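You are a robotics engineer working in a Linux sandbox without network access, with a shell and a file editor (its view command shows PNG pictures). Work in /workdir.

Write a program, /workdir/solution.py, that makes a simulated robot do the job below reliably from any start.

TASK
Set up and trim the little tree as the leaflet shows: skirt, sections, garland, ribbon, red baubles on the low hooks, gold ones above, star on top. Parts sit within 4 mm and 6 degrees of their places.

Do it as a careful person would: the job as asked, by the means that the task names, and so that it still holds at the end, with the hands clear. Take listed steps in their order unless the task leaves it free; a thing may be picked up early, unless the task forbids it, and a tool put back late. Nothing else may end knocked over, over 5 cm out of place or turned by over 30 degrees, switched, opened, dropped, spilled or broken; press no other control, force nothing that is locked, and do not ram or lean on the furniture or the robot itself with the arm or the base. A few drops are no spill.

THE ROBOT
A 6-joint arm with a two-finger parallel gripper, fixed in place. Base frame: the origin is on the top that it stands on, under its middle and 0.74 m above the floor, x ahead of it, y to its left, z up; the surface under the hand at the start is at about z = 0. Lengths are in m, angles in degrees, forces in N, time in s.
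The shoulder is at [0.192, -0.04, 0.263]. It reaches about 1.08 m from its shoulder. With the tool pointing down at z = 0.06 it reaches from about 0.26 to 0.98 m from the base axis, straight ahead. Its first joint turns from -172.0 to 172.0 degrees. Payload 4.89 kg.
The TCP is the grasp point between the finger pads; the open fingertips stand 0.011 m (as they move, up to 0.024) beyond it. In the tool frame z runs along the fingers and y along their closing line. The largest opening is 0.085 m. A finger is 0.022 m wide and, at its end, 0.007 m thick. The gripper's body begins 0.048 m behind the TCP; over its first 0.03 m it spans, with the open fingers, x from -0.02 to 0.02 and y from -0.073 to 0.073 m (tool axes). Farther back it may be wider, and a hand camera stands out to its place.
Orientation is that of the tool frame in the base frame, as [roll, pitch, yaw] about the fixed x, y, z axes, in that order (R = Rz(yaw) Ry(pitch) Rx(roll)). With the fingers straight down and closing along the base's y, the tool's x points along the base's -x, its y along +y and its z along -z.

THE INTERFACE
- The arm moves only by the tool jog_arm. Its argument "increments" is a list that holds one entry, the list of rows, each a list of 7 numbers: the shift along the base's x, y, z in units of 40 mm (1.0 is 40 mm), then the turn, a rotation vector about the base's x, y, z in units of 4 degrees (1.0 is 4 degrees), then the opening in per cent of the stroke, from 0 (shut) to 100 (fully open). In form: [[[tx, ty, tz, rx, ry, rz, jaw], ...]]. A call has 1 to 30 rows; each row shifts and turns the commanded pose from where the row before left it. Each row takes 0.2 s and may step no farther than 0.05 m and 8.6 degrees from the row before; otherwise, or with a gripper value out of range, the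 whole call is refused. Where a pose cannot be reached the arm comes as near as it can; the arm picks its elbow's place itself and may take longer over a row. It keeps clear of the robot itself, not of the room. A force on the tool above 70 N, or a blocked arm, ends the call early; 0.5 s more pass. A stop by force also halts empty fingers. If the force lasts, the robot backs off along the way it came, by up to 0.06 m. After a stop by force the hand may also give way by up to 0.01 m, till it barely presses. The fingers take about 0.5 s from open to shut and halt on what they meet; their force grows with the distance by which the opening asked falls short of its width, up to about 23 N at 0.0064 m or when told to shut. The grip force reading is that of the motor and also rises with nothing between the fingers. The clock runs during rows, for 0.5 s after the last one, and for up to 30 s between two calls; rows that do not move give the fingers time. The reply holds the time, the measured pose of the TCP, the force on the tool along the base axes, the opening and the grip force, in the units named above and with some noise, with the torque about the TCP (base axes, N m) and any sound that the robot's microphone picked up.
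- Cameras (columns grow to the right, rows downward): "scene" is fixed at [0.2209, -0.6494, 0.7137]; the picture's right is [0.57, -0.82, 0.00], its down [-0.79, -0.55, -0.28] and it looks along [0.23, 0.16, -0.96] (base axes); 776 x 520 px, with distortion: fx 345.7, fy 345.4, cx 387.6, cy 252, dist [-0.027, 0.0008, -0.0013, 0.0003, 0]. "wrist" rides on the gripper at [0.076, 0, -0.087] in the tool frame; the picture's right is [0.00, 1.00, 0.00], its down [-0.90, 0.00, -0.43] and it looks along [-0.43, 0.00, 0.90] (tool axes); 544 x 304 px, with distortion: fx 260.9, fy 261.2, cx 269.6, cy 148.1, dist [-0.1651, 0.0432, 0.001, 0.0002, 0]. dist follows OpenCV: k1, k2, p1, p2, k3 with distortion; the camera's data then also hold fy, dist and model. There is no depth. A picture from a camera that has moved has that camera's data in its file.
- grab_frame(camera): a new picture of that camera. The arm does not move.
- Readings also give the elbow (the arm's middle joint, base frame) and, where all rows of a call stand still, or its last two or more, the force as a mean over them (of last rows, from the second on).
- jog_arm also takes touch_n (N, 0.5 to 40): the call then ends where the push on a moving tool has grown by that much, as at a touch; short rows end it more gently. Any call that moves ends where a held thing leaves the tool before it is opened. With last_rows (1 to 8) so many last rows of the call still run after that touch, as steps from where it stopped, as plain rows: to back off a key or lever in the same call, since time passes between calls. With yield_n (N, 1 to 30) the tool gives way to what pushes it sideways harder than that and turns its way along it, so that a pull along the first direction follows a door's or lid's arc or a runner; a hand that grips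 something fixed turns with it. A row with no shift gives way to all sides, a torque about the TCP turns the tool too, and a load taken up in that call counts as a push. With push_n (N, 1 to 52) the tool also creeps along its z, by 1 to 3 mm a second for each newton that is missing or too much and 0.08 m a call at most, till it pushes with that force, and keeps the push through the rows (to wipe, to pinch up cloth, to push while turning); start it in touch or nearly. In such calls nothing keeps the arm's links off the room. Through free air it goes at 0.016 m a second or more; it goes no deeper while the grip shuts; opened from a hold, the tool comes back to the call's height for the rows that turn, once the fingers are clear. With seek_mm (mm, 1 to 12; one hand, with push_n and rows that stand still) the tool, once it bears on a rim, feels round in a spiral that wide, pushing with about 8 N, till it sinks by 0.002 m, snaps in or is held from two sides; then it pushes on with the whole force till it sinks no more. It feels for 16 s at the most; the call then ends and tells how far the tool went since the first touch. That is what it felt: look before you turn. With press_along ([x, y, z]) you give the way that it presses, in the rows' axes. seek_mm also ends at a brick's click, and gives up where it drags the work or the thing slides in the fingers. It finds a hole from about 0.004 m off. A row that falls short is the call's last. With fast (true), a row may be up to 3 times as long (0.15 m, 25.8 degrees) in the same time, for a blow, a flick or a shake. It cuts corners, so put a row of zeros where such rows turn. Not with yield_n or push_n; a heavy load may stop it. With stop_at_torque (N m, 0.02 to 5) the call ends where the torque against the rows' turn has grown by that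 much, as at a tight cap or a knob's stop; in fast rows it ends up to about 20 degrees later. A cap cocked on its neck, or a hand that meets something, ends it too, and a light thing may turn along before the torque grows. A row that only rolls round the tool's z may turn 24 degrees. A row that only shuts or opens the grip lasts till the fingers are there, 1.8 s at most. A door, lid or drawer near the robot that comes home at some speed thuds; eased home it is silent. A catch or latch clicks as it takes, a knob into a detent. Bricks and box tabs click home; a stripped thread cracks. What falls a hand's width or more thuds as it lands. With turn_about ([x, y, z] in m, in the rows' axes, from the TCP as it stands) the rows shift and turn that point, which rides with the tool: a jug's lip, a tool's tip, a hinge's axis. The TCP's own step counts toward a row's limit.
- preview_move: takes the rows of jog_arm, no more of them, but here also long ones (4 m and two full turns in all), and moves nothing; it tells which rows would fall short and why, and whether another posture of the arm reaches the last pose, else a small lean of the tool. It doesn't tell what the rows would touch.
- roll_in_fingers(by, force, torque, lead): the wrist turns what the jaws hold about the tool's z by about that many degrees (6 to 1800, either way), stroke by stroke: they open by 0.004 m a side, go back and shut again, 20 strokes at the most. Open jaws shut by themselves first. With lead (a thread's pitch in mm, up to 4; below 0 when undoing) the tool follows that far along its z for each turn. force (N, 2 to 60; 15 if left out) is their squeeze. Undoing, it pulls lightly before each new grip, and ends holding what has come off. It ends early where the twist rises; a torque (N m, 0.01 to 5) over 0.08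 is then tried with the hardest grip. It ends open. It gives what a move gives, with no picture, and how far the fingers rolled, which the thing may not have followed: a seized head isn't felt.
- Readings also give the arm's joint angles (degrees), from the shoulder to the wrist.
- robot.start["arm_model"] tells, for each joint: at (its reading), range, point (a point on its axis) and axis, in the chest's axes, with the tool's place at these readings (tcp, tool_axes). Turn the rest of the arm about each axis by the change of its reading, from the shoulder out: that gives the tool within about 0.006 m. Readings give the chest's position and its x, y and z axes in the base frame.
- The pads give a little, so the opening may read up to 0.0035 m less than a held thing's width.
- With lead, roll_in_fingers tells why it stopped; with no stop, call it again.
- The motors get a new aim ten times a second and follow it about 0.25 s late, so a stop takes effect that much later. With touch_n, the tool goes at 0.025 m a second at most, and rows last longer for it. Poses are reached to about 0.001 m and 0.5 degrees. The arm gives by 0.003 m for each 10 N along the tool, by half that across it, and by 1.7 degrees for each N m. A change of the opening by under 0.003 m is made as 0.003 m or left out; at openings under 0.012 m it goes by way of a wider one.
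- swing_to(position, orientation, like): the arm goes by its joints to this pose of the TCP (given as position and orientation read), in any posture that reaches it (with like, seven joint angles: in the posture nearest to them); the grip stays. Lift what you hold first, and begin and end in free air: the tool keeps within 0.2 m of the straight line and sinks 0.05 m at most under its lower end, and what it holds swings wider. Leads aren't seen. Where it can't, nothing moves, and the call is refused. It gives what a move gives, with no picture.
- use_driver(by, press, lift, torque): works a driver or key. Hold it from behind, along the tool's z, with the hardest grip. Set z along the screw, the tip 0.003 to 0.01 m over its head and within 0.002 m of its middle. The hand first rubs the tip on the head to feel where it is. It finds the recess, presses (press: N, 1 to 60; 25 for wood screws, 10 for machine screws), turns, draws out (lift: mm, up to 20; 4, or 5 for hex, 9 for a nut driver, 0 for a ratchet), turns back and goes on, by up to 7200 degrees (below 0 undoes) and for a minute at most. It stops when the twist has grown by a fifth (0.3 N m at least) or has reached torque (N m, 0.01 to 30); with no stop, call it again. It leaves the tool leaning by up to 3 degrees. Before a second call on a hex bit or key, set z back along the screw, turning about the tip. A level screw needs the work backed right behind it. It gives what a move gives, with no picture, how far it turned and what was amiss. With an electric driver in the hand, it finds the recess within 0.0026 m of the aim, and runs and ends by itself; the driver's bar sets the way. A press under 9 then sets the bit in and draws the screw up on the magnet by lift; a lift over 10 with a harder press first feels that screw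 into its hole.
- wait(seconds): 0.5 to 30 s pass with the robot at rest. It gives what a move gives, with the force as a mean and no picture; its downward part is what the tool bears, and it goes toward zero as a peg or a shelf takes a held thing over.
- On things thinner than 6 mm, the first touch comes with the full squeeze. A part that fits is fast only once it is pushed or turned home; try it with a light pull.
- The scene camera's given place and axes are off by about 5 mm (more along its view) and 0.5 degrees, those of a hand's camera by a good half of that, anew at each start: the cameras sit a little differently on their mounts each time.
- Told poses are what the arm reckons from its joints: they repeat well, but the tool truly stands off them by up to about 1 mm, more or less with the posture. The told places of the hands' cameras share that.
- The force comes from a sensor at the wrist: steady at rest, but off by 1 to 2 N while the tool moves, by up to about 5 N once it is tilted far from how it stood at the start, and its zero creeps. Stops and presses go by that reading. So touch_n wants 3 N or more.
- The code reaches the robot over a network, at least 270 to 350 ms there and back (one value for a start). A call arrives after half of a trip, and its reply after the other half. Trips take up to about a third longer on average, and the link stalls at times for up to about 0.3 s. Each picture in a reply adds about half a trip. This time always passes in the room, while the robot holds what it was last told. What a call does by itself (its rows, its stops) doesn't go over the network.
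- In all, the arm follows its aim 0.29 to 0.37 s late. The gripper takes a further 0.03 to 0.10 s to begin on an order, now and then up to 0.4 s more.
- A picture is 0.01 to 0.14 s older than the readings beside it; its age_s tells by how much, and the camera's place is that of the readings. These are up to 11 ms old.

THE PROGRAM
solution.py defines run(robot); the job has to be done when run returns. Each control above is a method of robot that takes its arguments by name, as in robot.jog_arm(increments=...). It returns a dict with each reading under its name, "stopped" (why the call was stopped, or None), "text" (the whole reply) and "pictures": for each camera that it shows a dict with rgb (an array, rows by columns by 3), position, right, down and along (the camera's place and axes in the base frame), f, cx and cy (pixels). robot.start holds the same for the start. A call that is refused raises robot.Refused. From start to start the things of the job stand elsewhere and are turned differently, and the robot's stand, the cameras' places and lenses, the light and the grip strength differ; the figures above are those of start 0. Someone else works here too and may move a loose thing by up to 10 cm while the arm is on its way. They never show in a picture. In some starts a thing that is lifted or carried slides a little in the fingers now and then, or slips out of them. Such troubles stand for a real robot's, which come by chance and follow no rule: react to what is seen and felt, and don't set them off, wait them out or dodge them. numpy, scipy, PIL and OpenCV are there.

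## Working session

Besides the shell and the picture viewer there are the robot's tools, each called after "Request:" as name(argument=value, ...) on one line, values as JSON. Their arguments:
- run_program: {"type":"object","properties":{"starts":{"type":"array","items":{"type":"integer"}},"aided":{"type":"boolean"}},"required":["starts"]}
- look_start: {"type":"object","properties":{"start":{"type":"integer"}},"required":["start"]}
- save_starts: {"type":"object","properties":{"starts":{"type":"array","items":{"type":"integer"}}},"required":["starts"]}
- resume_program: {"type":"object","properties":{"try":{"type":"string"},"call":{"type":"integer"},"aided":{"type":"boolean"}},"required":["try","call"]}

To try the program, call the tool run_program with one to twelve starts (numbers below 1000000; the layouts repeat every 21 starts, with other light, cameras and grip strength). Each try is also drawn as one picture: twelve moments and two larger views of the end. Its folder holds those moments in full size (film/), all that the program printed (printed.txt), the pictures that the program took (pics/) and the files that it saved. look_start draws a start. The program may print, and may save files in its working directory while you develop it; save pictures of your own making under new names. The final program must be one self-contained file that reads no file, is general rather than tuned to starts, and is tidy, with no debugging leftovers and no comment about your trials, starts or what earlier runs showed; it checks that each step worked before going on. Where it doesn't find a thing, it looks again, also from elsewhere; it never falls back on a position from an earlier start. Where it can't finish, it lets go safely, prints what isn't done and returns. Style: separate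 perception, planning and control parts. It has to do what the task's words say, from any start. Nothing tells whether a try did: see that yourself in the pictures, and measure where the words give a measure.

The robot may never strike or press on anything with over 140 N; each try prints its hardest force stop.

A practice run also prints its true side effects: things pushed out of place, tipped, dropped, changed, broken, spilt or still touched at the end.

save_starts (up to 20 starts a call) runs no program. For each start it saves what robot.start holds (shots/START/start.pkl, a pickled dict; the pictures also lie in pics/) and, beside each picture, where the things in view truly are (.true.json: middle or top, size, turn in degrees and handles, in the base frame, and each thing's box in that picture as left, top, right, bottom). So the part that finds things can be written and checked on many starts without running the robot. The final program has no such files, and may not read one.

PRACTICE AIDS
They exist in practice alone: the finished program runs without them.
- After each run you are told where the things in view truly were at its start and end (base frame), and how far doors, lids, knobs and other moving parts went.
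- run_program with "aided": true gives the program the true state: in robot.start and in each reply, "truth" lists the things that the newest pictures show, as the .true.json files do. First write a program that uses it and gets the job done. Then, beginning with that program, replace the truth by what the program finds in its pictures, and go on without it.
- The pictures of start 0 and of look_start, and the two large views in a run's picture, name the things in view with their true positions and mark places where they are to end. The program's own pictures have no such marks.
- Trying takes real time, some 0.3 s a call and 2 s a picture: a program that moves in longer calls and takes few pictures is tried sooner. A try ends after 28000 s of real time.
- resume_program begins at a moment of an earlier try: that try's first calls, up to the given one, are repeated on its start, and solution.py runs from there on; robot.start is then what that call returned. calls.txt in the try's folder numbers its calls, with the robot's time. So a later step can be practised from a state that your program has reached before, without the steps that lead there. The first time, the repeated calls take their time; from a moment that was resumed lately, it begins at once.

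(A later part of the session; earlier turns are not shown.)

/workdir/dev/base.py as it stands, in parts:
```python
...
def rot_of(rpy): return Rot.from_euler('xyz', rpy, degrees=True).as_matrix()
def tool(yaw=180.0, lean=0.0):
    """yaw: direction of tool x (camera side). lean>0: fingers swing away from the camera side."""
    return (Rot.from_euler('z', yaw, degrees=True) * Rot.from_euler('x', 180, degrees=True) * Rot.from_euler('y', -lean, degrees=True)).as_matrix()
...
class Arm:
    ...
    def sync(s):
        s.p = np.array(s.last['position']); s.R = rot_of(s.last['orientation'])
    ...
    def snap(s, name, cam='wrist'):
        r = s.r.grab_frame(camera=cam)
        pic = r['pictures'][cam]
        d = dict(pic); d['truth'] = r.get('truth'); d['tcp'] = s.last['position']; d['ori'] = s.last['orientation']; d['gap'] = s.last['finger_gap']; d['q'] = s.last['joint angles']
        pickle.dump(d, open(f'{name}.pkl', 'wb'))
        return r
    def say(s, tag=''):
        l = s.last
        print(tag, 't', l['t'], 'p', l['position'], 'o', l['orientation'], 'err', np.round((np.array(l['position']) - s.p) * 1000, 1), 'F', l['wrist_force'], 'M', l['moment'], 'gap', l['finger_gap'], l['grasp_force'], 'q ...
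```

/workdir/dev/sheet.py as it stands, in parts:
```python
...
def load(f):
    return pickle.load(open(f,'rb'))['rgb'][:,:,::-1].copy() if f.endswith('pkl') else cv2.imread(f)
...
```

View /workdir/view/a.png

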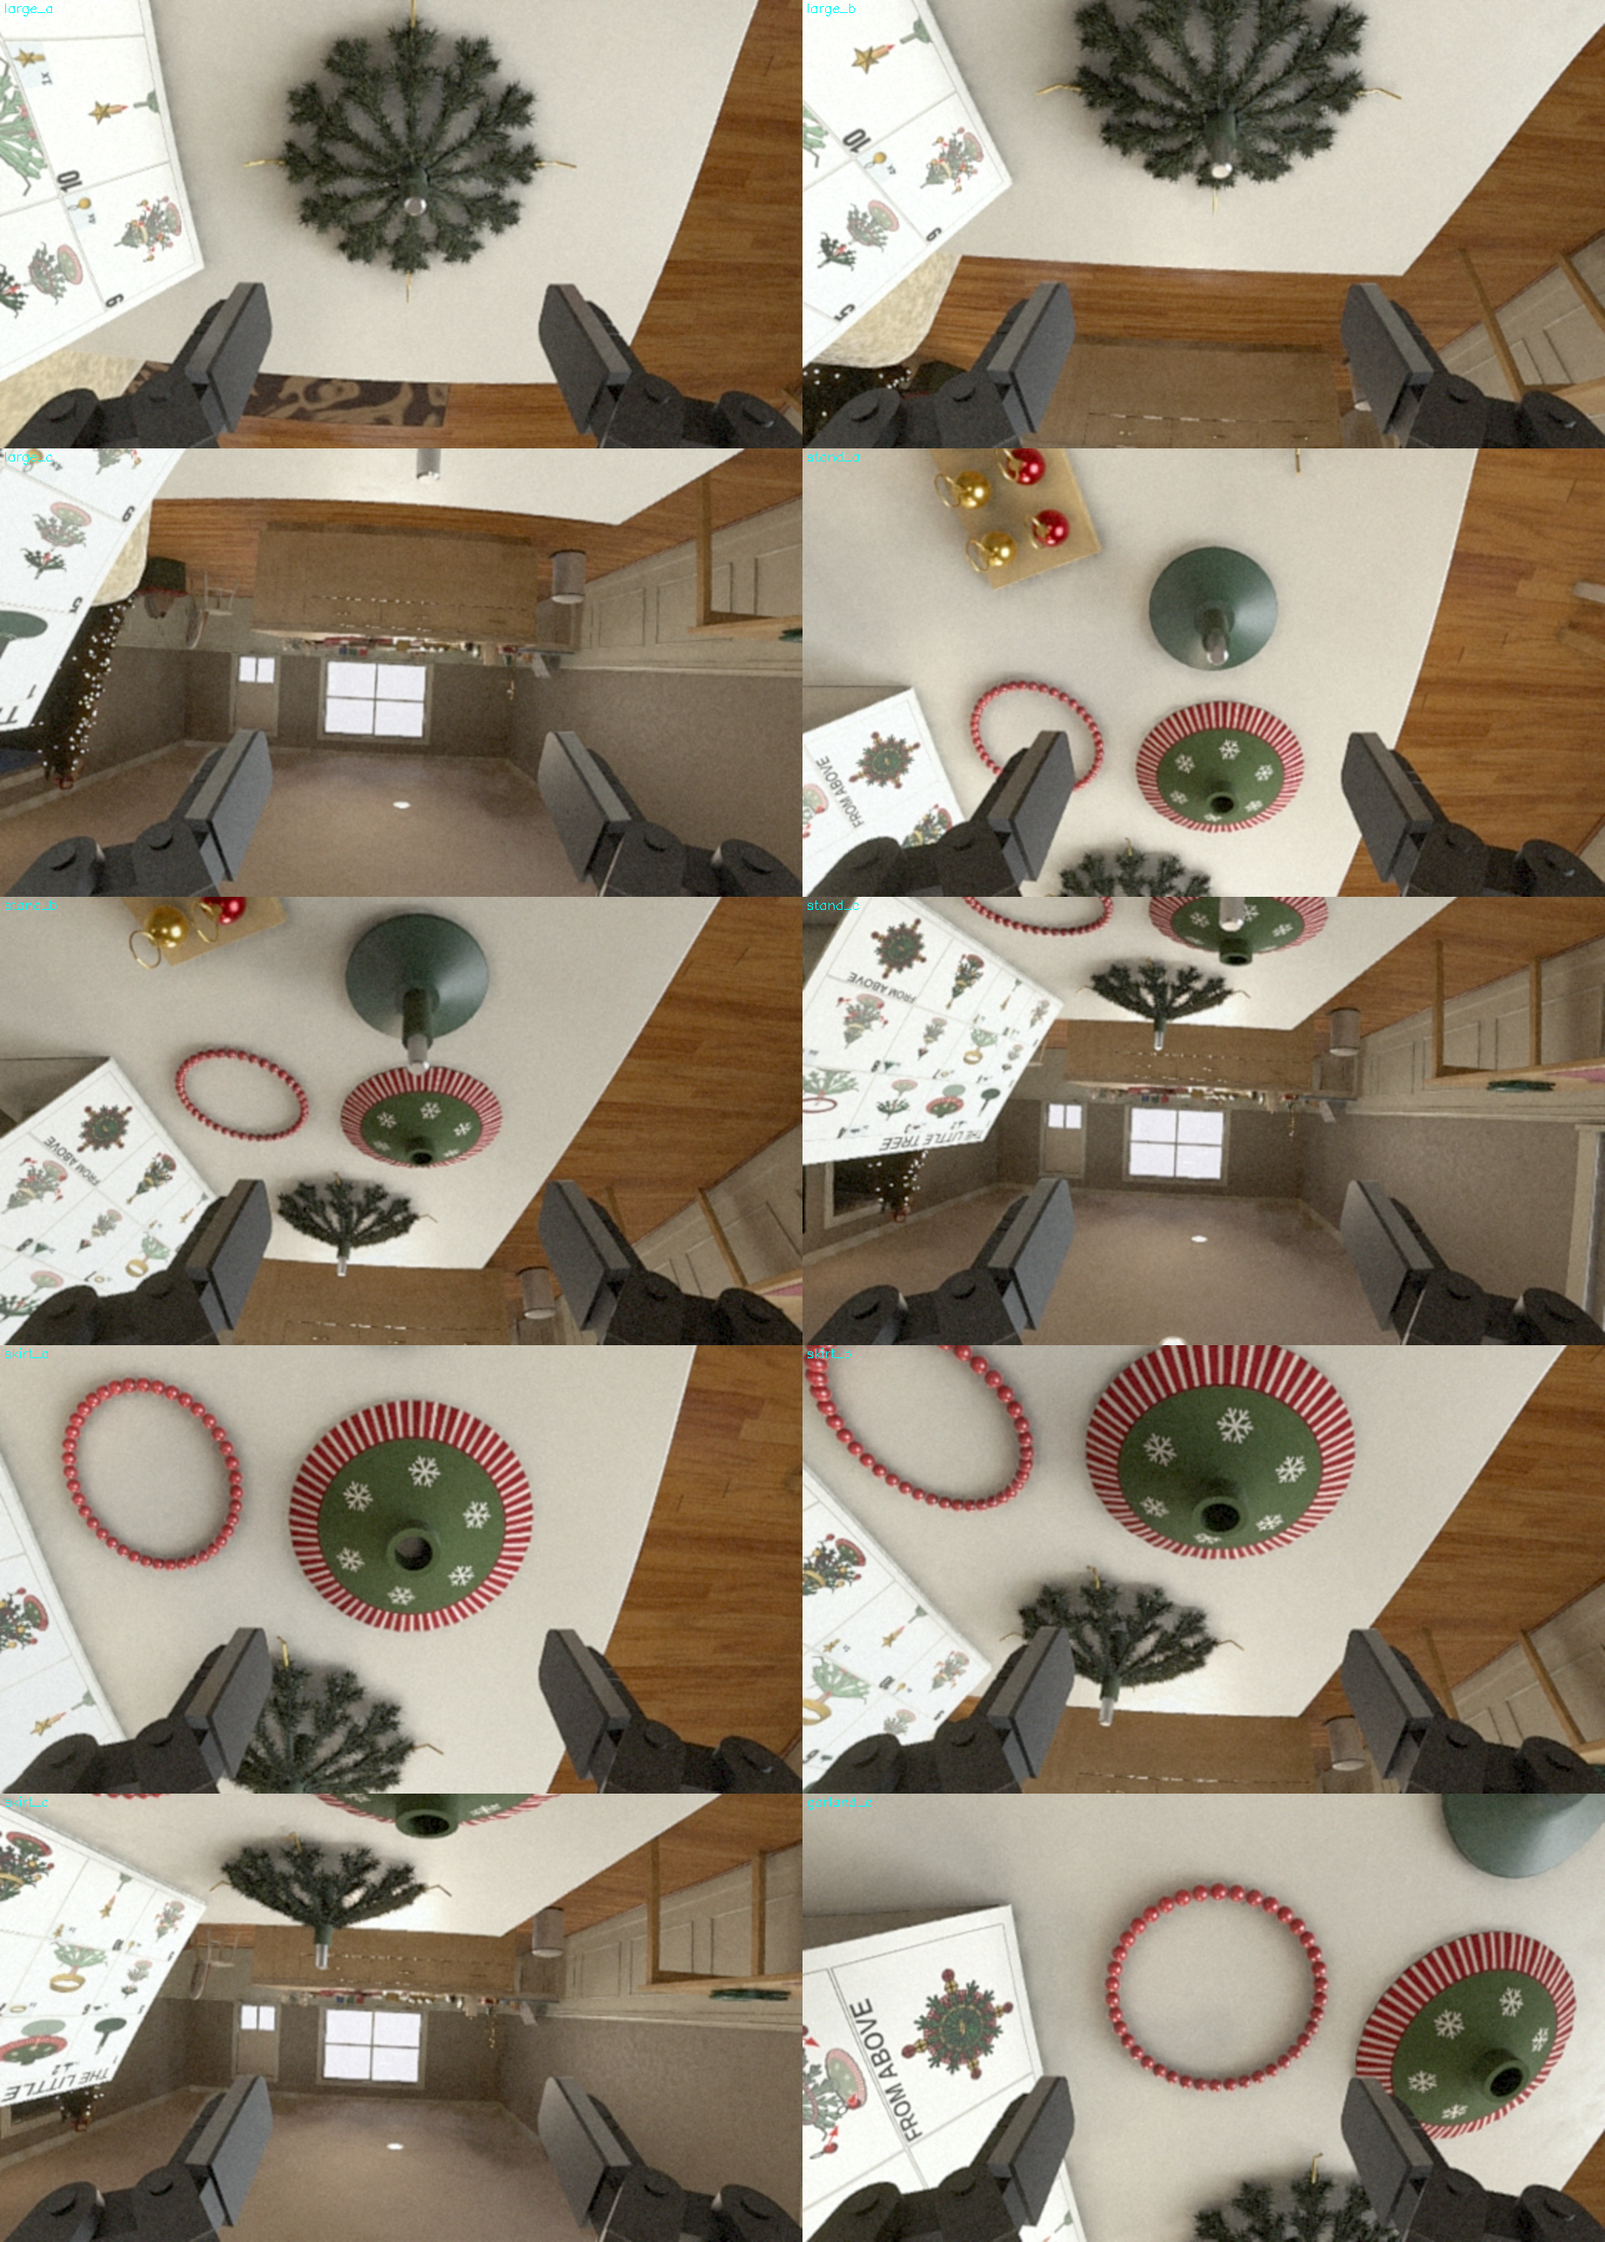

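View /workdir/runs/003_start0/film.png

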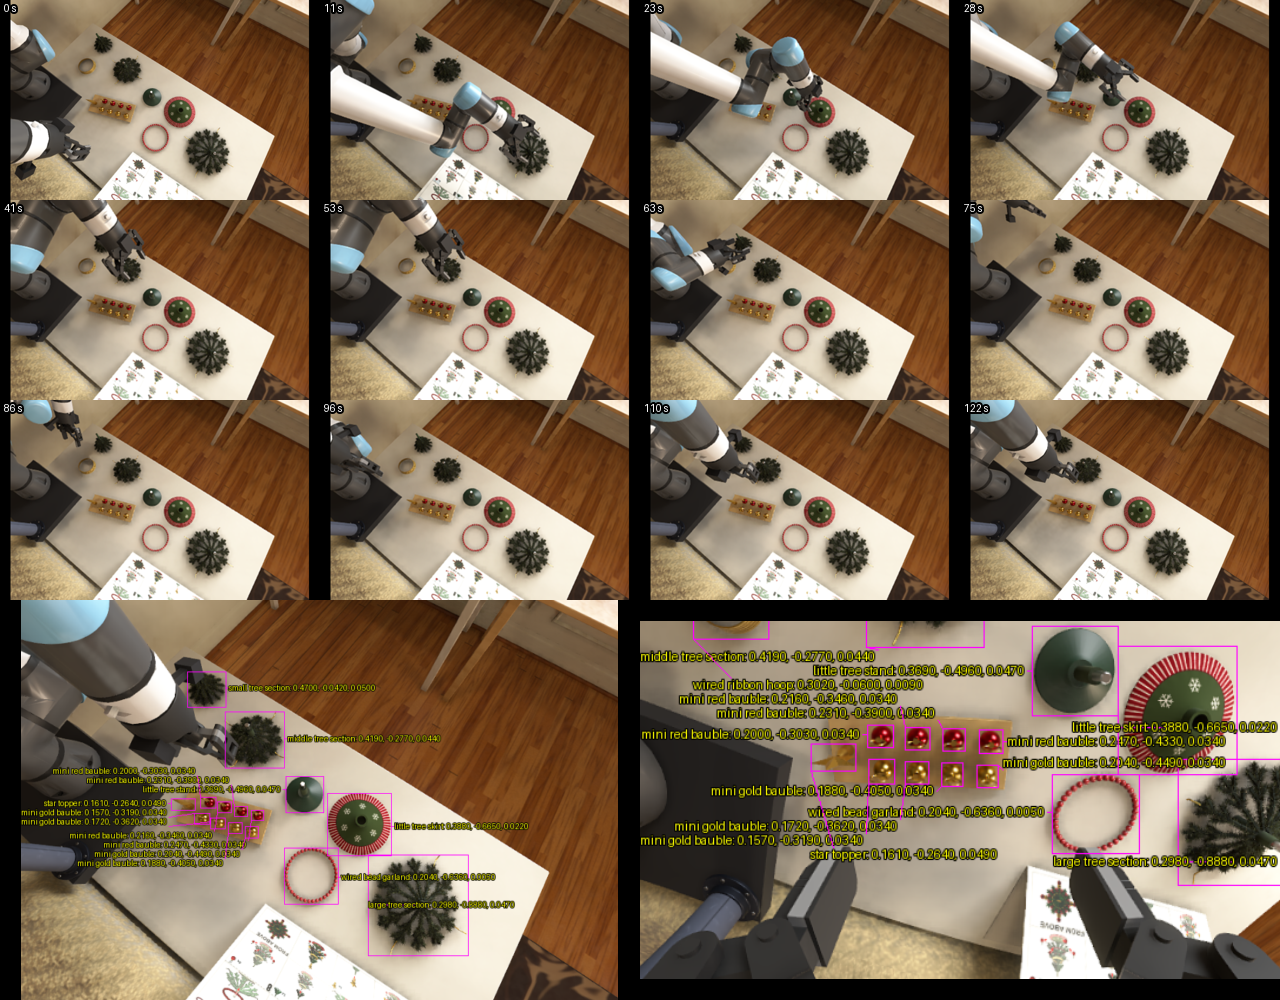

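```bash
cd /workdir; python3 - <<'EOF'
import pickle, numpy as np, json
np.set_printoptions(precision=4,suppress=True,linewidth=200)
for i in range(20):
    d=pickle.load(open(f'shots/{i}/start.pkl','rb')); m=d['arm_model']
    T=json.load(open(f'shots/{i}/pics/000_scene.true.json'))['things']
    P=np.array(m['point']); w=d['pictures']['wrist']
    from scipy.spatial.transform import Rotation as Rot
    R=Rot.from_euler('xyz',d['orientation'],degrees=True).as_matrix()
    r={t['name'].split()[0]+t['name'].split()[-1][:3]:round(float(np.hypot(*(np.array(t['centre'][:2])-P[0,:2]))),3) for t in T if 'bauble' not in t['name']}
    print(i,P[0],d['chest position'],R.T@(w['position']-d['position']),R.T@w['along'],w['f'],w['fy'],w['cx'],w['cy'],w['dist'][:2],[r[k] for k in ('largesec','littlesta','startop','wiredhoo')], [t['foot_top_z'] for t in T if 'stand' in t['name']])
EOF
```

```text
0 [0.06 0.   0.  ] [-0.0, -0.0002, 0.2629] [ 0.0774 -0.     -0.0862] [-0.4306  0.0003  0.9025] 260.9 261.2 269.6 148.1 [-0.1651  0.0432] [0.919, 0.584, 0.283, 0.249] [[0.0, 0.094]]
1 [0.06 0.   0.  ] [-0.0001, -0.0, 0.2629] [ 0.0768 -0.0007 -0.0863] [-0.4282 -0.0002  0.9037] 260.9 261.2 269.6 148.1 [-0.1651  0.0432] [0.943, 0.559, 0.226, 0.234] [[0.0, 0.094]]
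2 [0.06 0.   0.  ] [0.0001, -0.0001, 0.263] [ 0.0774 -0.0001 -0.0861] [-0.4299  0.0006  0.9029] 260.9 261.2 269.6 148.1 [-0.1651  0.0432] [0.92, 0.551, 0.237, 0.166] [[0.0, 0.094]]
3 [0.06 0.   0.  ] [0.0, 0.0, 0.2628] [ 0.0754 -0.0007 -0.0864] [-0.4299  0.0019  0.9028] 260.9 261.2 269.6 148.1 [-0.1651  0.0432] [0.998, 0.592, 0.239, 0.25] [[0.0, 0.094]]
4 [0.06 0.   0.  ] [0.0001, 0.0001, 0.2632] [ 0.0761 -0.001  -0.086 ] [-0.4307  0.0014  0.9025] 260.9 261.2 269.6 148.1 [-0.1651  0.0432] [0.959, 0.577, 0.25, 0.248] [[0.0, 0.094]]
5 [0.06 0.   0.  ] [-0.0, 0.0001, 0.263] [ 0.0758  0.0012 -0.0864] [-0.4305  0.0002  0.9026] 260.9 261.2 269.6 148.1 [-0.1651  0.0432] [0.94, 0.569, 0.244, 0.165] [[0.0, 0.094]]
6 [0.06 0.   0.  ] [0.0, -0.0, 0.2629] [ 0.0754 -0.0004 -0.0861] [-0.4307  0.0005  0.9025] 260.9 261.2 269.6 148.1 [-0.1651  0.0432] [0.945, 0.586, 0.283, 0.183] [[0.0, 0.094]]
7 [0.06 0.   0.  ] [0.0002, -0.0001, 0.2629] [ 0.076   0.0013 -0.0863] [-0.4291  0.0016  0.9032] 260.9 261.2 269.6 148.1 [-0.1651  0.0432] [0.962, 0.578, 0.226, 0.243] [[0.0, 0.094]]
8 [0.06 0.   0.  ] [-0.0002, -0.0001, 0.2631] [ 0.0757  0.001  -0.0865] [-0.4302  0.0002  0.9028] 260.9 261.2 269.6 148.1 [-0.1651  0.0432] [0.935, 0.56, 0.244, 0.231] [[0.0, 0.094]]
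9 [0.06 0.   0.  ] [-0.0002, 0.0, 0.2631] [ 0.0753  0.0006 -0.0864] [-0.4314  0.0002  0.9022] 260.9 261.2 269.6 148.1 [-0.1651  0.0432] [0.953, 0.543, 0.205, 0.142] [[0.0, 0.094]]
10 [0.06 0.   0.  ] [0.0001, -0.0, 0.2629] [ 0.0755  0.0001 -0.0863] [-0.4302 -0.0009  0.9027] 260.9 261.2 269.6 148.1 [-0.1651  0.0432] [0.951, 0.566, 0.23, 0.236] [[0.0, 0.094]]
11 [0.06 0.   0.  ] [0.0002, 0.0001, 0.263] [ 0.0759  0.0012 -0.0858] [-0.4297 -0.0013  0.903 ] 260.9 261.2 269.6 148.1 [-0.1651  0.0432] [0.951, 0.6, 0.301, 0.192] [[0.0, 0.094]]
12 [0.06 0.   0.  ] [0.0001, -0.0, 0.263] [ 0.0753 -0.0004 -0.0862] [-0.4282  0.0009  0.9037] 260.9 261.2 269.6 148.1 [-0.1651  0.0432] [0.946, 0.568, 0.236, 0.212] [[0.0, 0.094]]
13 [0.06 0.   0.  ] [-0.0001, 0.0001, 0.2631] [ 0.0764 -0.0011 -0.0862] [-0.4302 -0.0003  0.9028] 260.9 261.2 269.6 148.1 [-0.1651  0.0432] [0.97, 0.543, 0.235, 0.146] [[0.0, 0.094]]
14 [0.06 0.   0.  ] [-0.0002, 0.0001, 0.263] [ 0.0752  0.0004 -0.0862] [-0.4298 -0.0008  0.903 ] 260.9 261.2 269.6 148.1 [-0.1651  0.0432] [0.95, 0.564, 0.28, 0.205] [[0.0, 0.094]]
15 [0.06 0.   0.  ] [-0.0001, -0.0, 0.2631] [ 0.0752 -0.0001 -0.0862] [-0.4311  0.0013  0.9023] 260.9 261.2 269.6 148.1 [-0.1651  0.0432] [0.946, 0.574, 0.232, 0.209] [[0.0, 0.094]]
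16 [0.06 0.   0.  ] [-0.0001, 0.0001, 0.263] [ 0.0771 -0.0005 -0.0862] [-0.4293 -0.0036  0.9032] 260.9 261.2 269.6 148.1 [-0.1651  0.0432] [0.961, 0.558, 0.218, 0.246] [[0.0, 0.094]]
17 [0.06 0.   0.  ] [0.0, -0.0001, 0.263] [ 0.0758 -0.001  -0.0864] [-0.4295 -0.001   0.9031] 260.9 261.2 269.6 148.1 [-0.1651  0.0432] [0.923, 0.602, 0.286, 0.198] [[0.0, 0.094]]
18 [0.06 0.   0.  ] [-0.0, 0.0001, 0.2631] [ 0.0762  0.0007 -0.0862] [-0.4304 -0.0013  0.9027] 260.9 261.2 269.6 148.1 [-0.1651  0.0432] [0.946, 0.565, 0.252, 0.231] [[0.0, 0.094]]
19 [0.06 0.   0.  ] [0.0001, -0.0001, 0.2629] [ 0.0753 -0.0007 -0.086 ] [-0.431   0.0001  0.9023] 260.9 261.2 269.6 148.1 [-0.1651  0.0432] [0.966, 0.53, 0.228, 0.23] [[0.0, 0.094]]
```

```bash
cd /workdir; cat >> dev/base.py <<'EOF'

def ik(p, R):
    z = R[:, 2]; W = np.array(p) - 0.242 * z - [0.06, 0, 0.263]
    r = np.hypot(W[0], W[1])
    if r < 0.15: return None
    q1 = np.arctan2(W[1], W[0]) - np.arcsin(0.134 / r)
    u = np.array([np.cos(q1), np.sin(q1), 0]); v = np.array([-u[1], u[0], 0]); up = np.array([0, 0, 1.])
    q6 = np.arccos(z @ v); phi = np.arctan2(z @ u, z[2]) % (2 * np.pi) - np.pi / 2
    e = np.sin(phi) * u + np.cos(phi) * up
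    w1 = W - 0.1 * e; a, h = w1 @ u, w1[2]
    c = (a * a + h * h - 0.425 ** 2 - 0.392 ** 2) / (2 * 0.425 * 0.392)
    if abs(c) > 1: return None
    q4 = np.arccos(c); q2 = np.arctan2(a, h) - np.arctan2(0.392 * np.sin(q4), 0.425 + 0.392 * c)
    q5 = q2 + q4 - phi + np.pi / 2
    q7 = np.arctan2(np.cross(-e, R[:, 0]) @ z, -e @ R[:, 0])
    return np.degrees([q1, q2, q4, q5, q6, q7])
def ok(p, R):
    q = ik(p, R)
    return q is not None and 15 < q[2] < 156 and abs(q[5]) < 170 and 25 < q[4] < 155
EOF
python3 - <<'EOF'
import sys; sys.path.insert(0,'dev')
from base import *
np.set_printoptions(precision=1,suppress=True)
import re
for l in open('runs/003_start0/printed.txt'):
    m=re.search(r' p (\[.*?\]) o (\[.*?\]).* q (\[.*?\])',l)
    if m:
        p,o,q=[np.array(eval(x)) for x in m.groups()]
        print(ik(p,rot_of(o))-q[[0,1,3,4,5,6]])
EOF
cat > dev/e2.py <<'EOF'
def run(robot):
    a = Arm(robot)
    T = robot.start['truth']
    def get(n): return [t for t in T if n in t['name']]
    def go(p, R):
        if not ok(p, R): print('skip', p, ik(p, R)); return False
        a.go(p, R)
        if np.linalg.norm(a.p - a.last['position']) > 0.003: a.say('short'); a.sync()
        return True
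    a.go(a.p + [0, 0, 0.03])
    for n, yaw in [('large', 100), ('skirt', 100), ('stand', 100), ('middle', 130), ('small', 170), ('ribbon', 80), ('star', 20), ('red', 20)]:
        t = get(n)[0]; c = np.array(t['centre']); top = t['foot_top_z'][1]
        k = 0
        views = [(0, 0.03, 0.0), (25, 0.04, 0.0), (45, 0.045, -0.0)]
        if n == 'large': views = [(20, 0.04, 0.0), (45, 0.04, 0.0)]
        if n in('star', 'red'): views = [(0, 0.03, 0.0), (25, 0.04, 0.0), (40, 0.045, -0.02)]
        if n in('ribbon',): views = [(0, 0.03, 0.0)]
        for lean, d, dz in views:
            R = tool(yaw, lean)
            p = np.array([c[0], c[1], top + dz]) - R @ [0.0, 0, d]
            if k == 0: go(p + [0, 0, 0.08], R)
            if go(p, R): a.snap(f'{n}_{k}')
            k += 1
        go(a.p + [0, 0, 0.1], a.R)
EOF
cat dev/base.py dev/e2.py > solution.py
```

```text
[-0.   0.4 -0.8 -0.4  0.  -0. ]
[ 0.1 -0.  -0.   0.   0.  -0. ]
[ 0.   0.  -0.  -0.1 -0.  -0. ]
[0. 0. 0. 0. 0. 0.]
[ 0.1  0.  -0.   0.   0.1  0. ]
[ 0.  -0.1  0.  -0.1  0.1  0. ]
[ 0.  -0.   0.   0.1  0.  -0.1]
[-0.   0.  -0.1 -0.   0.  -0. ]
[ 0.   0.1  0.  -0.   0.   0. ]
[-0.  -0.1  0.  -0.1 -0.1 -0. ]
[ 0.   0.1 -0.   0.1  0.1 -0. ]
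[ 0.1 -0.   0.   0.  -0.   0.1]
[-0.1 -0.1  0.  -0.1 -0.  -0. ]
[ 0.1 -0.  -0.   0.  -0.  -0. ]
[0.1 0.  0.  0.  0.  0.1]
[-0.   0.  -0.   0.  -0.1 -0. ]
[-0.1 -0.1 -0.  -0.  -0.1 -0.1]
[ 0.  0.  0. -0.  0. -0.]
[-0.1 -0.1  0.  -0.  -0.1 -0.1]
[ 0.  -0.  -0.   0.   0.1  0. ]
[ 0.1  0.1 -0.   0.   0.  -0. ]
[-0.   0.  -0.   0.   0.   0.1]
[-0.   0.  -0.   0.   0.1  0. ]
[-0.1 -0.   0.   0.   0.  -0.1]
[-0.  0.  0.  0. -0. -0.]
```

Request:
run_program(starts=[0], aided=true)

```text
start 0: the program ran to its end; ended at 72 s after 52 calls; force stops 0; side effects: none; picture: runs/004_start0/film.png
truly, at the start (base frame, m): little tree stand middle [0.369, -0.496, 0.047], turned 82.0 degrees; mini red bauble middle [0.247, -0.433, 0.034], turned 110.0 degrees; mini red bauble middle [0.231, -0.39, 0.034], turned 110.0 degrees; large tree section middle [0.298, -0.888, 0.047], turned 93.0 degrees; mini red bauble middle [0.216, -0.346, 0.034], turned 110.0 degrees; mini red bauble middle [0.2, -0.303, 0.034], turned 110.0 degrees; small tree section middle [0.47, -0.042, 0.05], turned 102.0 degrees; mini gold bauble middle [0.204, -0.449, 0.034], turned 110.0 degrees; mini gold bauble middle [0.188, -0.405, 0.034], turned 110.0 degrees; wired bead garland middle [0.204, -0.636, 0.005], turned 84.0 degrees; mini gold bauble middle [0.172, -0.362, 0.034], turned 110.0 degrees; mini gold bauble middle [0.157, -0.319, 0.034], turned 110.0 degrees; middle tree section middle [0.419, -0.277, 0.044], turned 91.0 degrees; wired ribbon hoop middle [0.302, -0.06, 0.009], turned 53.0 degrees; star topper middle [0.161, -0.264, 0.049], turned 110.0 degrees; little tree skirt middle [0.388, -0.665, 0.022], turned 84.0 degrees
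truly, at the end (base frame, m): little tree stand middle [0.369, -0.496, 0.047], turned 82.0 degrees; mini red bauble middle [0.247, -0.433, 0.034], turned 110.0 degrees; mini red bauble middle [0.231, -0.39, 0.034], turned 110.0 degrees; large tree section middle [0.298, -0.888, 0.047], turned 93.0 degrees; mini red bauble middle [0.216, -0.346, 0.034], turned 110.0 degrees; mini red bauble middle [0.2, -0.303, 0.034], turned 110.0 degrees; small tree section middle [0.47, -0.042, 0.05], turned 102.0 degrees; mini gold bauble middle [0.204, -0.449, 0.034], turned 110.0 degrees; mini gold bauble middle [0.188, -0.405, 0.034], turned 110.0 degrees; wired bead garland middle [0.204, -0.636, 0.005], turned 84.0 degrees; mini gold bauble middle [0.172, -0.362, 0.034], turned 110.0 degrees; mini gold bauble middle [0.157, -0.319, 0.034], turned 110.0 degrees; middle tree section middle [0.419, -0.277, 0.044], turned 91.0 degrees; star topper middle [0.161, -0.264, 0.049], turned 110.0 degrees; little tree skirt middle [0.388, -0.665, 0.022], turned 84.0 degrees; bauble holder middle [0.194, -0.354, 0.014], turned 110.0 degrees
short t 18.3 p [0.3821, -0.636, 0.083] o [179.6, 42.0, 99.8] err [-0.4 -2.3  7.2] F [2.2, -11.8, 17.0] M [2.4, 0.22, -0.12] gap 0.0853 0.2 q [-72.3, 46.7, 0.0, 109.3, 197.7, 94.8, 5.9] None
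short t 20.2 p [0.3823, -0.6323, 0.1763] o [-179.9, 45.0, 100.3] err [ 0.2  3.7 -6.7] F [0.0, 1.8, -0.5] M [-0.22, -0.01, -0.09] gap 0.0853 0.0 q [-71.9, 35.9, 0.0, 111.5, 192.1, 95.6, 5.5] None
skip [ 0.39854662 -0.25262462  0.12381981] [-59.17813806  37.06624959 158.59970225 240.2968207   83.52401664
  -6.51775028]
skip [ 0.43866361 -0.03647455  0.13581981] [-41.43546447  41.26648448 168.45846946 250.19669784  68.3594215
 -23.37500509]
skip [ 0.302 -0.06   0.128] [-46.43475988 -21.36062521 158.81574808 137.45512287  90.
  53.56524012]
skip [ 0.302 -0.06   0.048] [-46.43475988  10.63168599 164.70838607 175.34007206  90.
  53.56524012]
```

```bash
cd /workdir; python3 dev/sheet.py runs/004_start0/{large_0,large_1,stand_0,stand_2,middle_0,middle_1,small_0,small_1,skirt_0,skirt_1,star_0,star_1,star_2,red_0,red_1,red_2}.pkl -s 1.8 -g 0.7 -c 4 --crop 150 0 390 260
```

```text
(no output)
```

View /workdir/view/a.png

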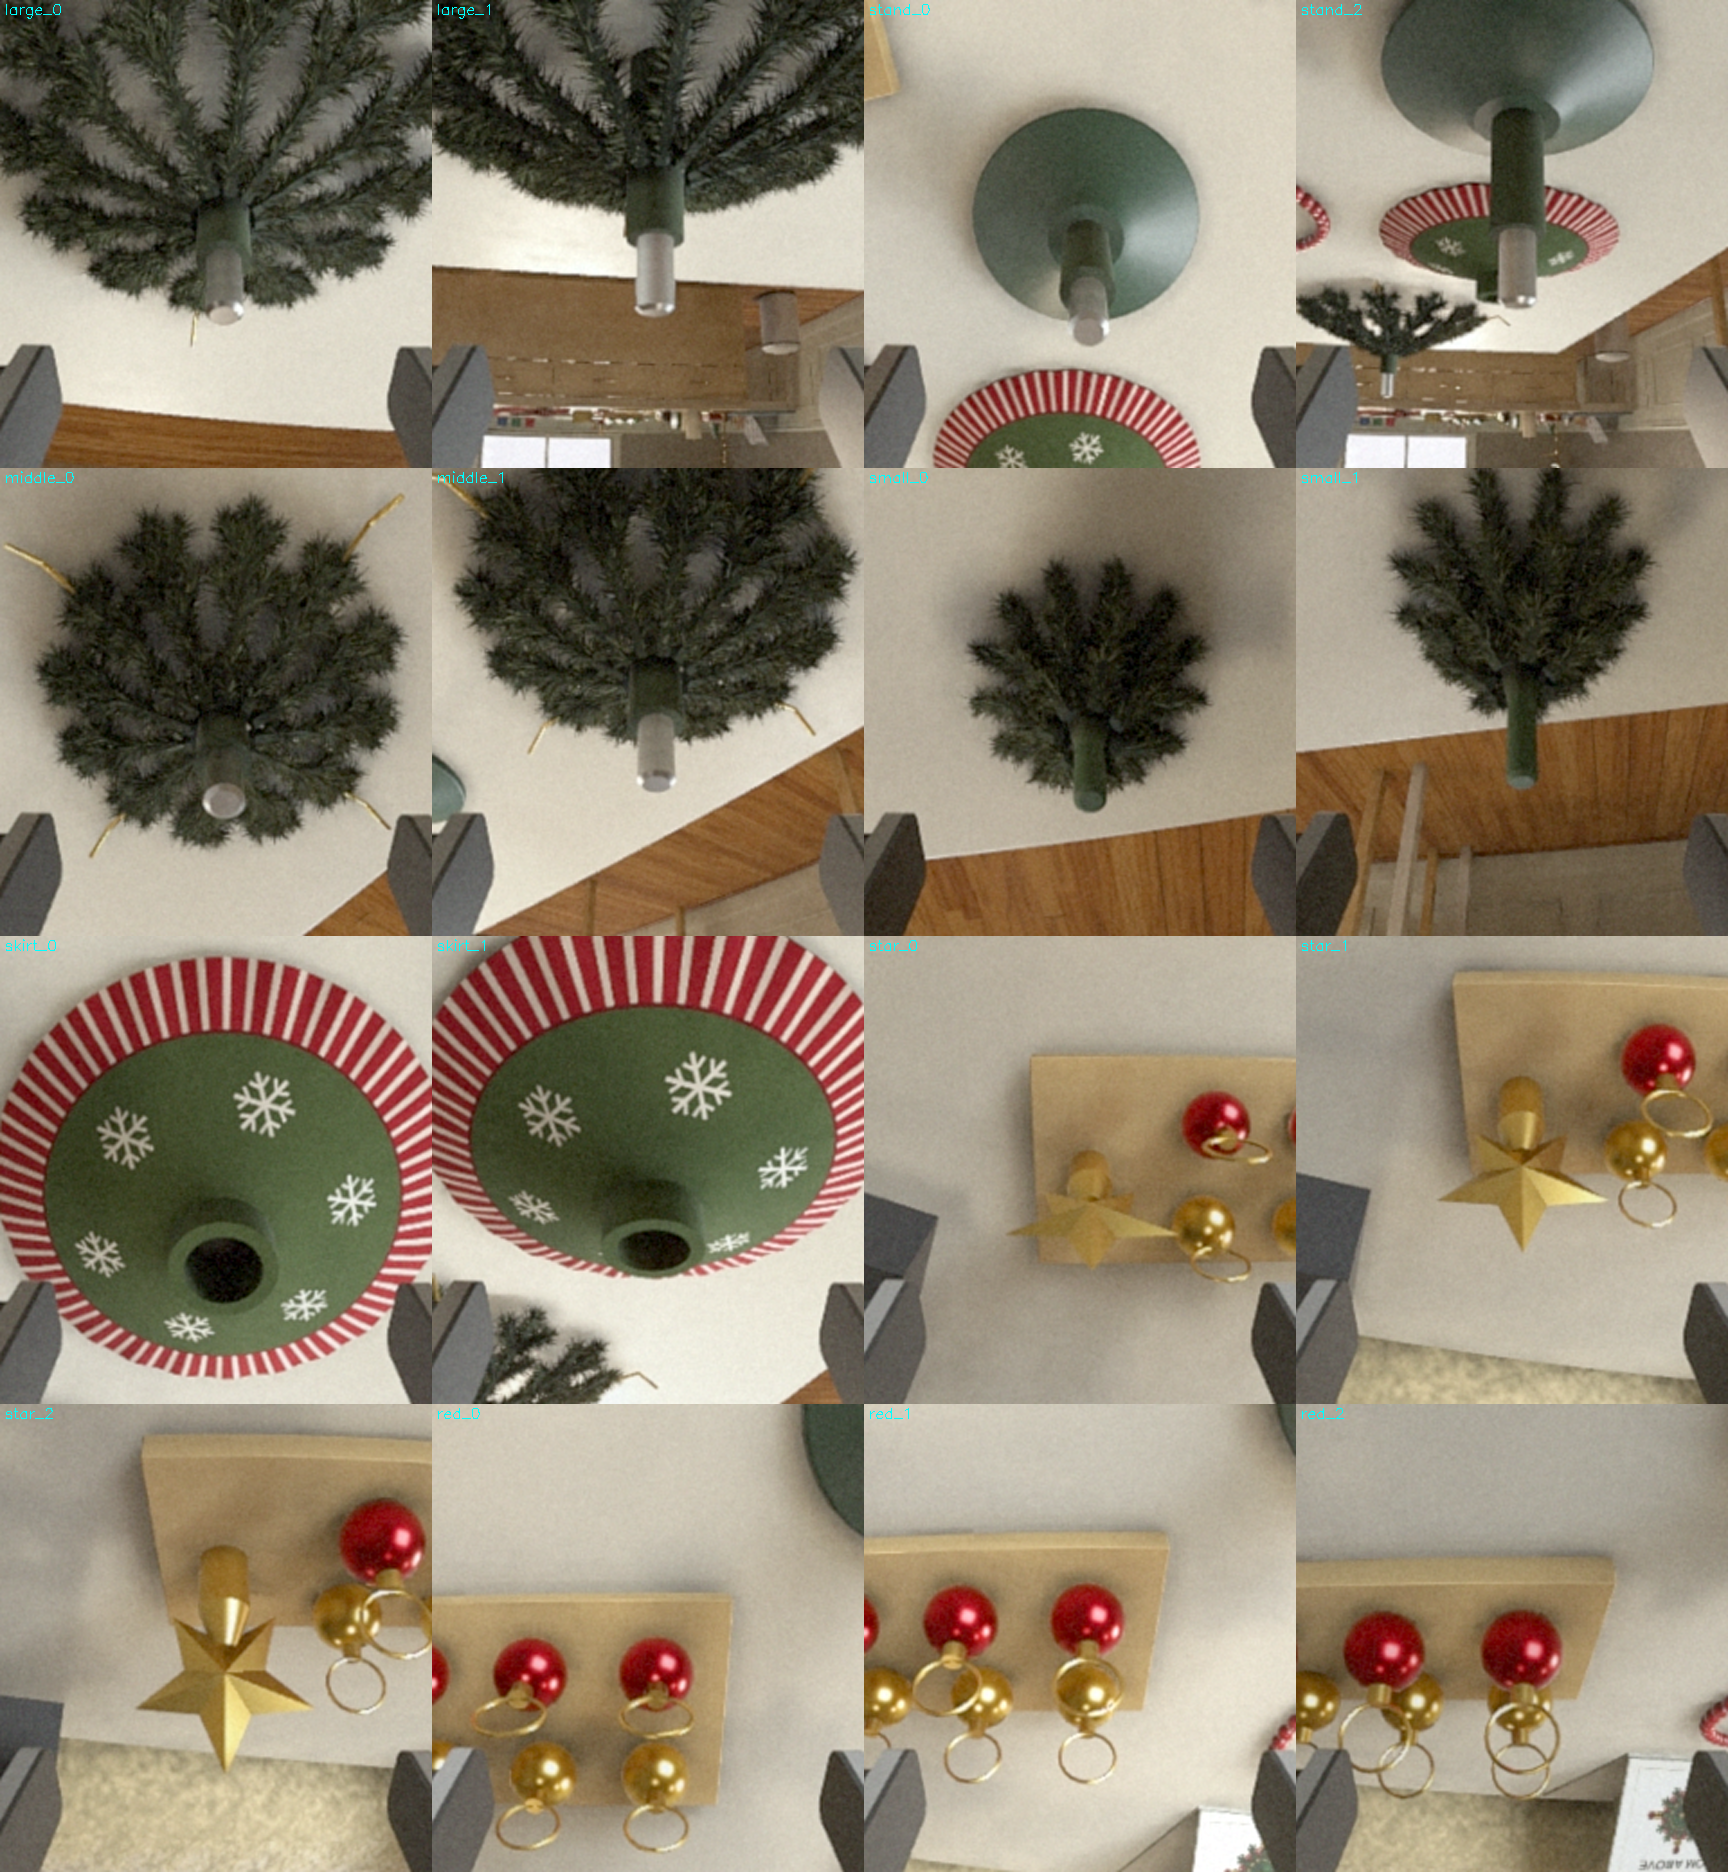

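```bash
cd /workdir; cat > dev/rect.py <<'EOF'
import numpy as np, cv2, pickle
def proj(p, X):
    d=np.asarray(X)-p['position']; z=d@p['along']; x=d@p['right']/z; y=d@p['down']/z
    k1,k2,p1,p2,k3=p['dist']; r2=x*x+y*y; s=1+k1*r2+k2*r2*r2
    return np.stack([p['f']*(x*s+2*p1*x*y+p2*(r2+2*x*x))+p['cx'], p['fy']*(y*s+p1*(r2+2*y*y)+2*p2*x*y)+p['cy']],-1)
def plane(p,o,ex,ey,xr,yr,res=0.0002,gamma=0.7,grid=0.01):
    xs=np.arange(xr[0],xr[1],res); ys=np.arange(yr[1],yr[0],-res)
    X=np.asarray(o)+xs[None,:,None]*np.asarray(ex)+ys[:,None,None]*np.asarray(ey)
    uv=proj(p,X).astype(np.float32)
    im=cv2.remap(p['rgb'][:,:,::-1].copy(),uv[...,0],uv[...,1],cv2.INTER_CUBIC)
    im=(255*(im/255.)**gamma).astype(np.uint8); ov=im.copy()
    for x in np.arange(np.ceil(xr[0]/grid)*grid,xr[1],grid):
        c=int(round((x-xr[0])/res)); cv2.line(ov,(c,0),(c,im.shape[0]),(255,255,0),1); cv2.putText(im,f'{x*1000:.0f}',(c+2,12),0,0.35,(255,0,0),1); cv2.putText(ov,f'{x*1000:.0f}',(c+2,12),0,0.35,(255,0,0),1)
    for y in np.arange(np.ceil(yr[0]/grid)*grid,yr[1],grid):
        r=int(round((yr[1]-y)/res)); cv2.line(ov,(0,r),(im.shape[1],r),(255,255,0),1); cv2.putText(im,f'{y*1000:.0f}',(2,r-2),0,0.35,(0,0,255),1); cv2.putText(ov,f'{y*1000:.0f}',(2,r-2),0,0.35,(0,0,255),1)
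    return cv2.addWeighted(im,0.7,ov,0.3,0)
def side(p,c,w,zr,ex=None,**k):
    if ex is None:
        d=np.array([*c[:2],0])-[*p['position'][:2],0]; d/=np.linalg.norm(d); ex=np.cross(d,[0,0,1])
    return plane(p,[c[0],c[1],0],ex,[0,0,1],(-w,w) if np.isscalar(w) else w,zr,**k)
def L(f): return pickle.load(open(f,'rb'))
def hs(ims):
    h=max(i.shape[0] for i in ims); return np.hstack([cv2.copyMakeBorder(i,0,h-i.shape[0],0,4,0) for i in ims])
def vs(ims):
    w=max(i.shape[1] for i in ims); return np.vstack([cv2.copyMakeBorder(i,0,4,0,w-i.shape[1],0) for i in ims])
EOF
python3 - <<'EOF'
import sys; sys.path.insert(0,'dev')
from rect import *
d='runs/004_start0/'; e='runs/003_start0/'
r1=hs([side(L(d+'stand_2.pkl'),[0.369,-0.496],0.03,(-0.01,0.11)),side(L(d+'large_1.pkl'),[0.298,-0.888],0.03,(-0.01,0.11)),side(L(d+'middle_1.pkl'),[0.419,-0.277],0.03,(-0.01,0.11)),side(L(d+'small_1.pkl'),[0.47,-0.042],0.03,(-0.01,0.11)),side(L(d+'star_2.pkl'),[0.161,-0.264],0.035,(-0.01,0.11))])
r2=hs([side(L(d+'red_2.pkl'),[0.247,-0.433],0.03,(-0.01,0.07)),side(L(d+'skirt_1.pkl'),[0.388,-0.665],0.04,(-0.01,0.07)),side(L(e+'skirt_c.pkl'),[0.298,-0.888],(0.0,0.15),(-0.01,0.07),ex=[np.cos(np.radians(3)),np.sin(np.radians(3)),0])])
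cv2.imwrite('view/a.png',vs([r1,r2]))
EOF
```

```text
(no output)
```

View /workdir/view/a.png

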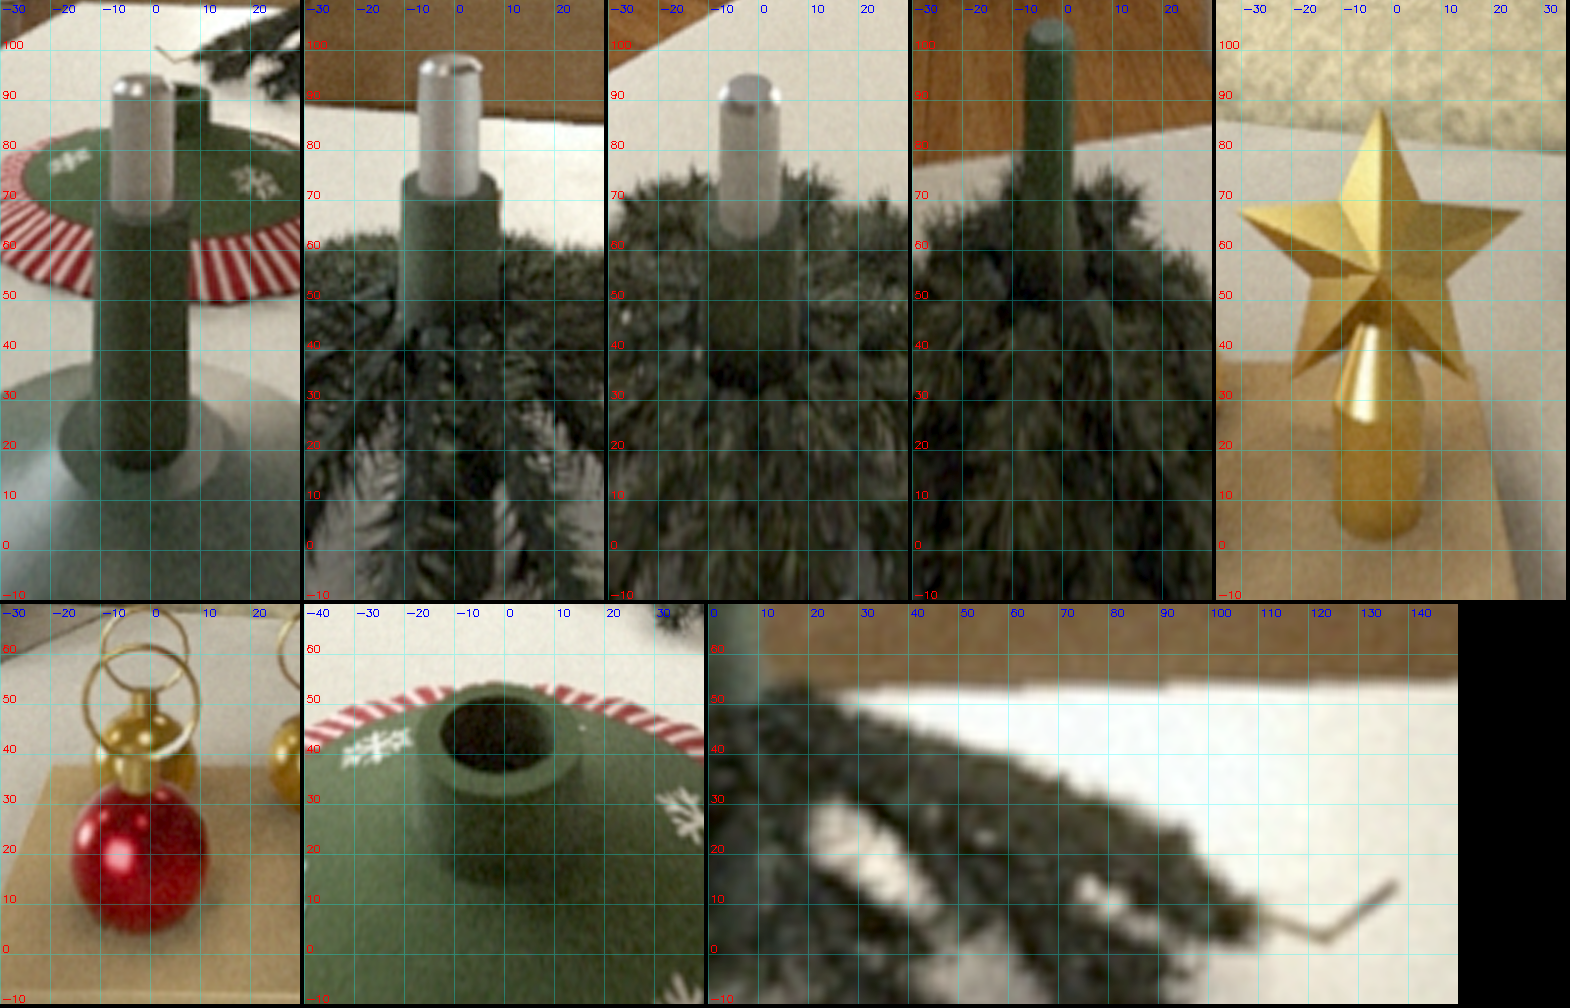

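```bash
cd /workdir; cat > dev/e3.py <<'EOF'
def run(robot):
    a = Arm(robot)
    def go(p, R, **k):
        if not ok(p, R): print('skip', p, ik(p, R)); return False
        a.go(p, R, **k)
        if np.linalg.norm(a.p - a.last['position']) > 0.003: a.say('short'); a.sync()
        return True
    go([0.3, -0.5, 0.33], tool(120))
    go([0.33, -0.66, 0.33], tool(110, 45))
    R = tool(110, 90)
    p = np.array([0.33, -0.76, 0.3])
    go(p, R); a.snap('h0', 'scene')
    R2 = R @ Rot.from_euler('z', 90, degrees=True).as_matrix()
    go(p, R2); a.snap('h1', 'scene')
    R3 = R @ Rot.from_euler('z', 165, degrees=True).as_matrix()
    go(p, R3, jaw=40); a.go(p); a.say(); a.snap('h2', 'scene')
    go(p, R); a.snap('h3', 'scene')
    go([0.3, -0.55, 0.3], tool(110, 0))
    for j in (100, 70, 40, 20, 0):
        a.go(a.p, jaw=j); a.go(a.p); a.say(); a.snap(f'f{j}')
EOF
cat dev/base.py dev/e3.py > solution.py
```

```text
(no output)
```

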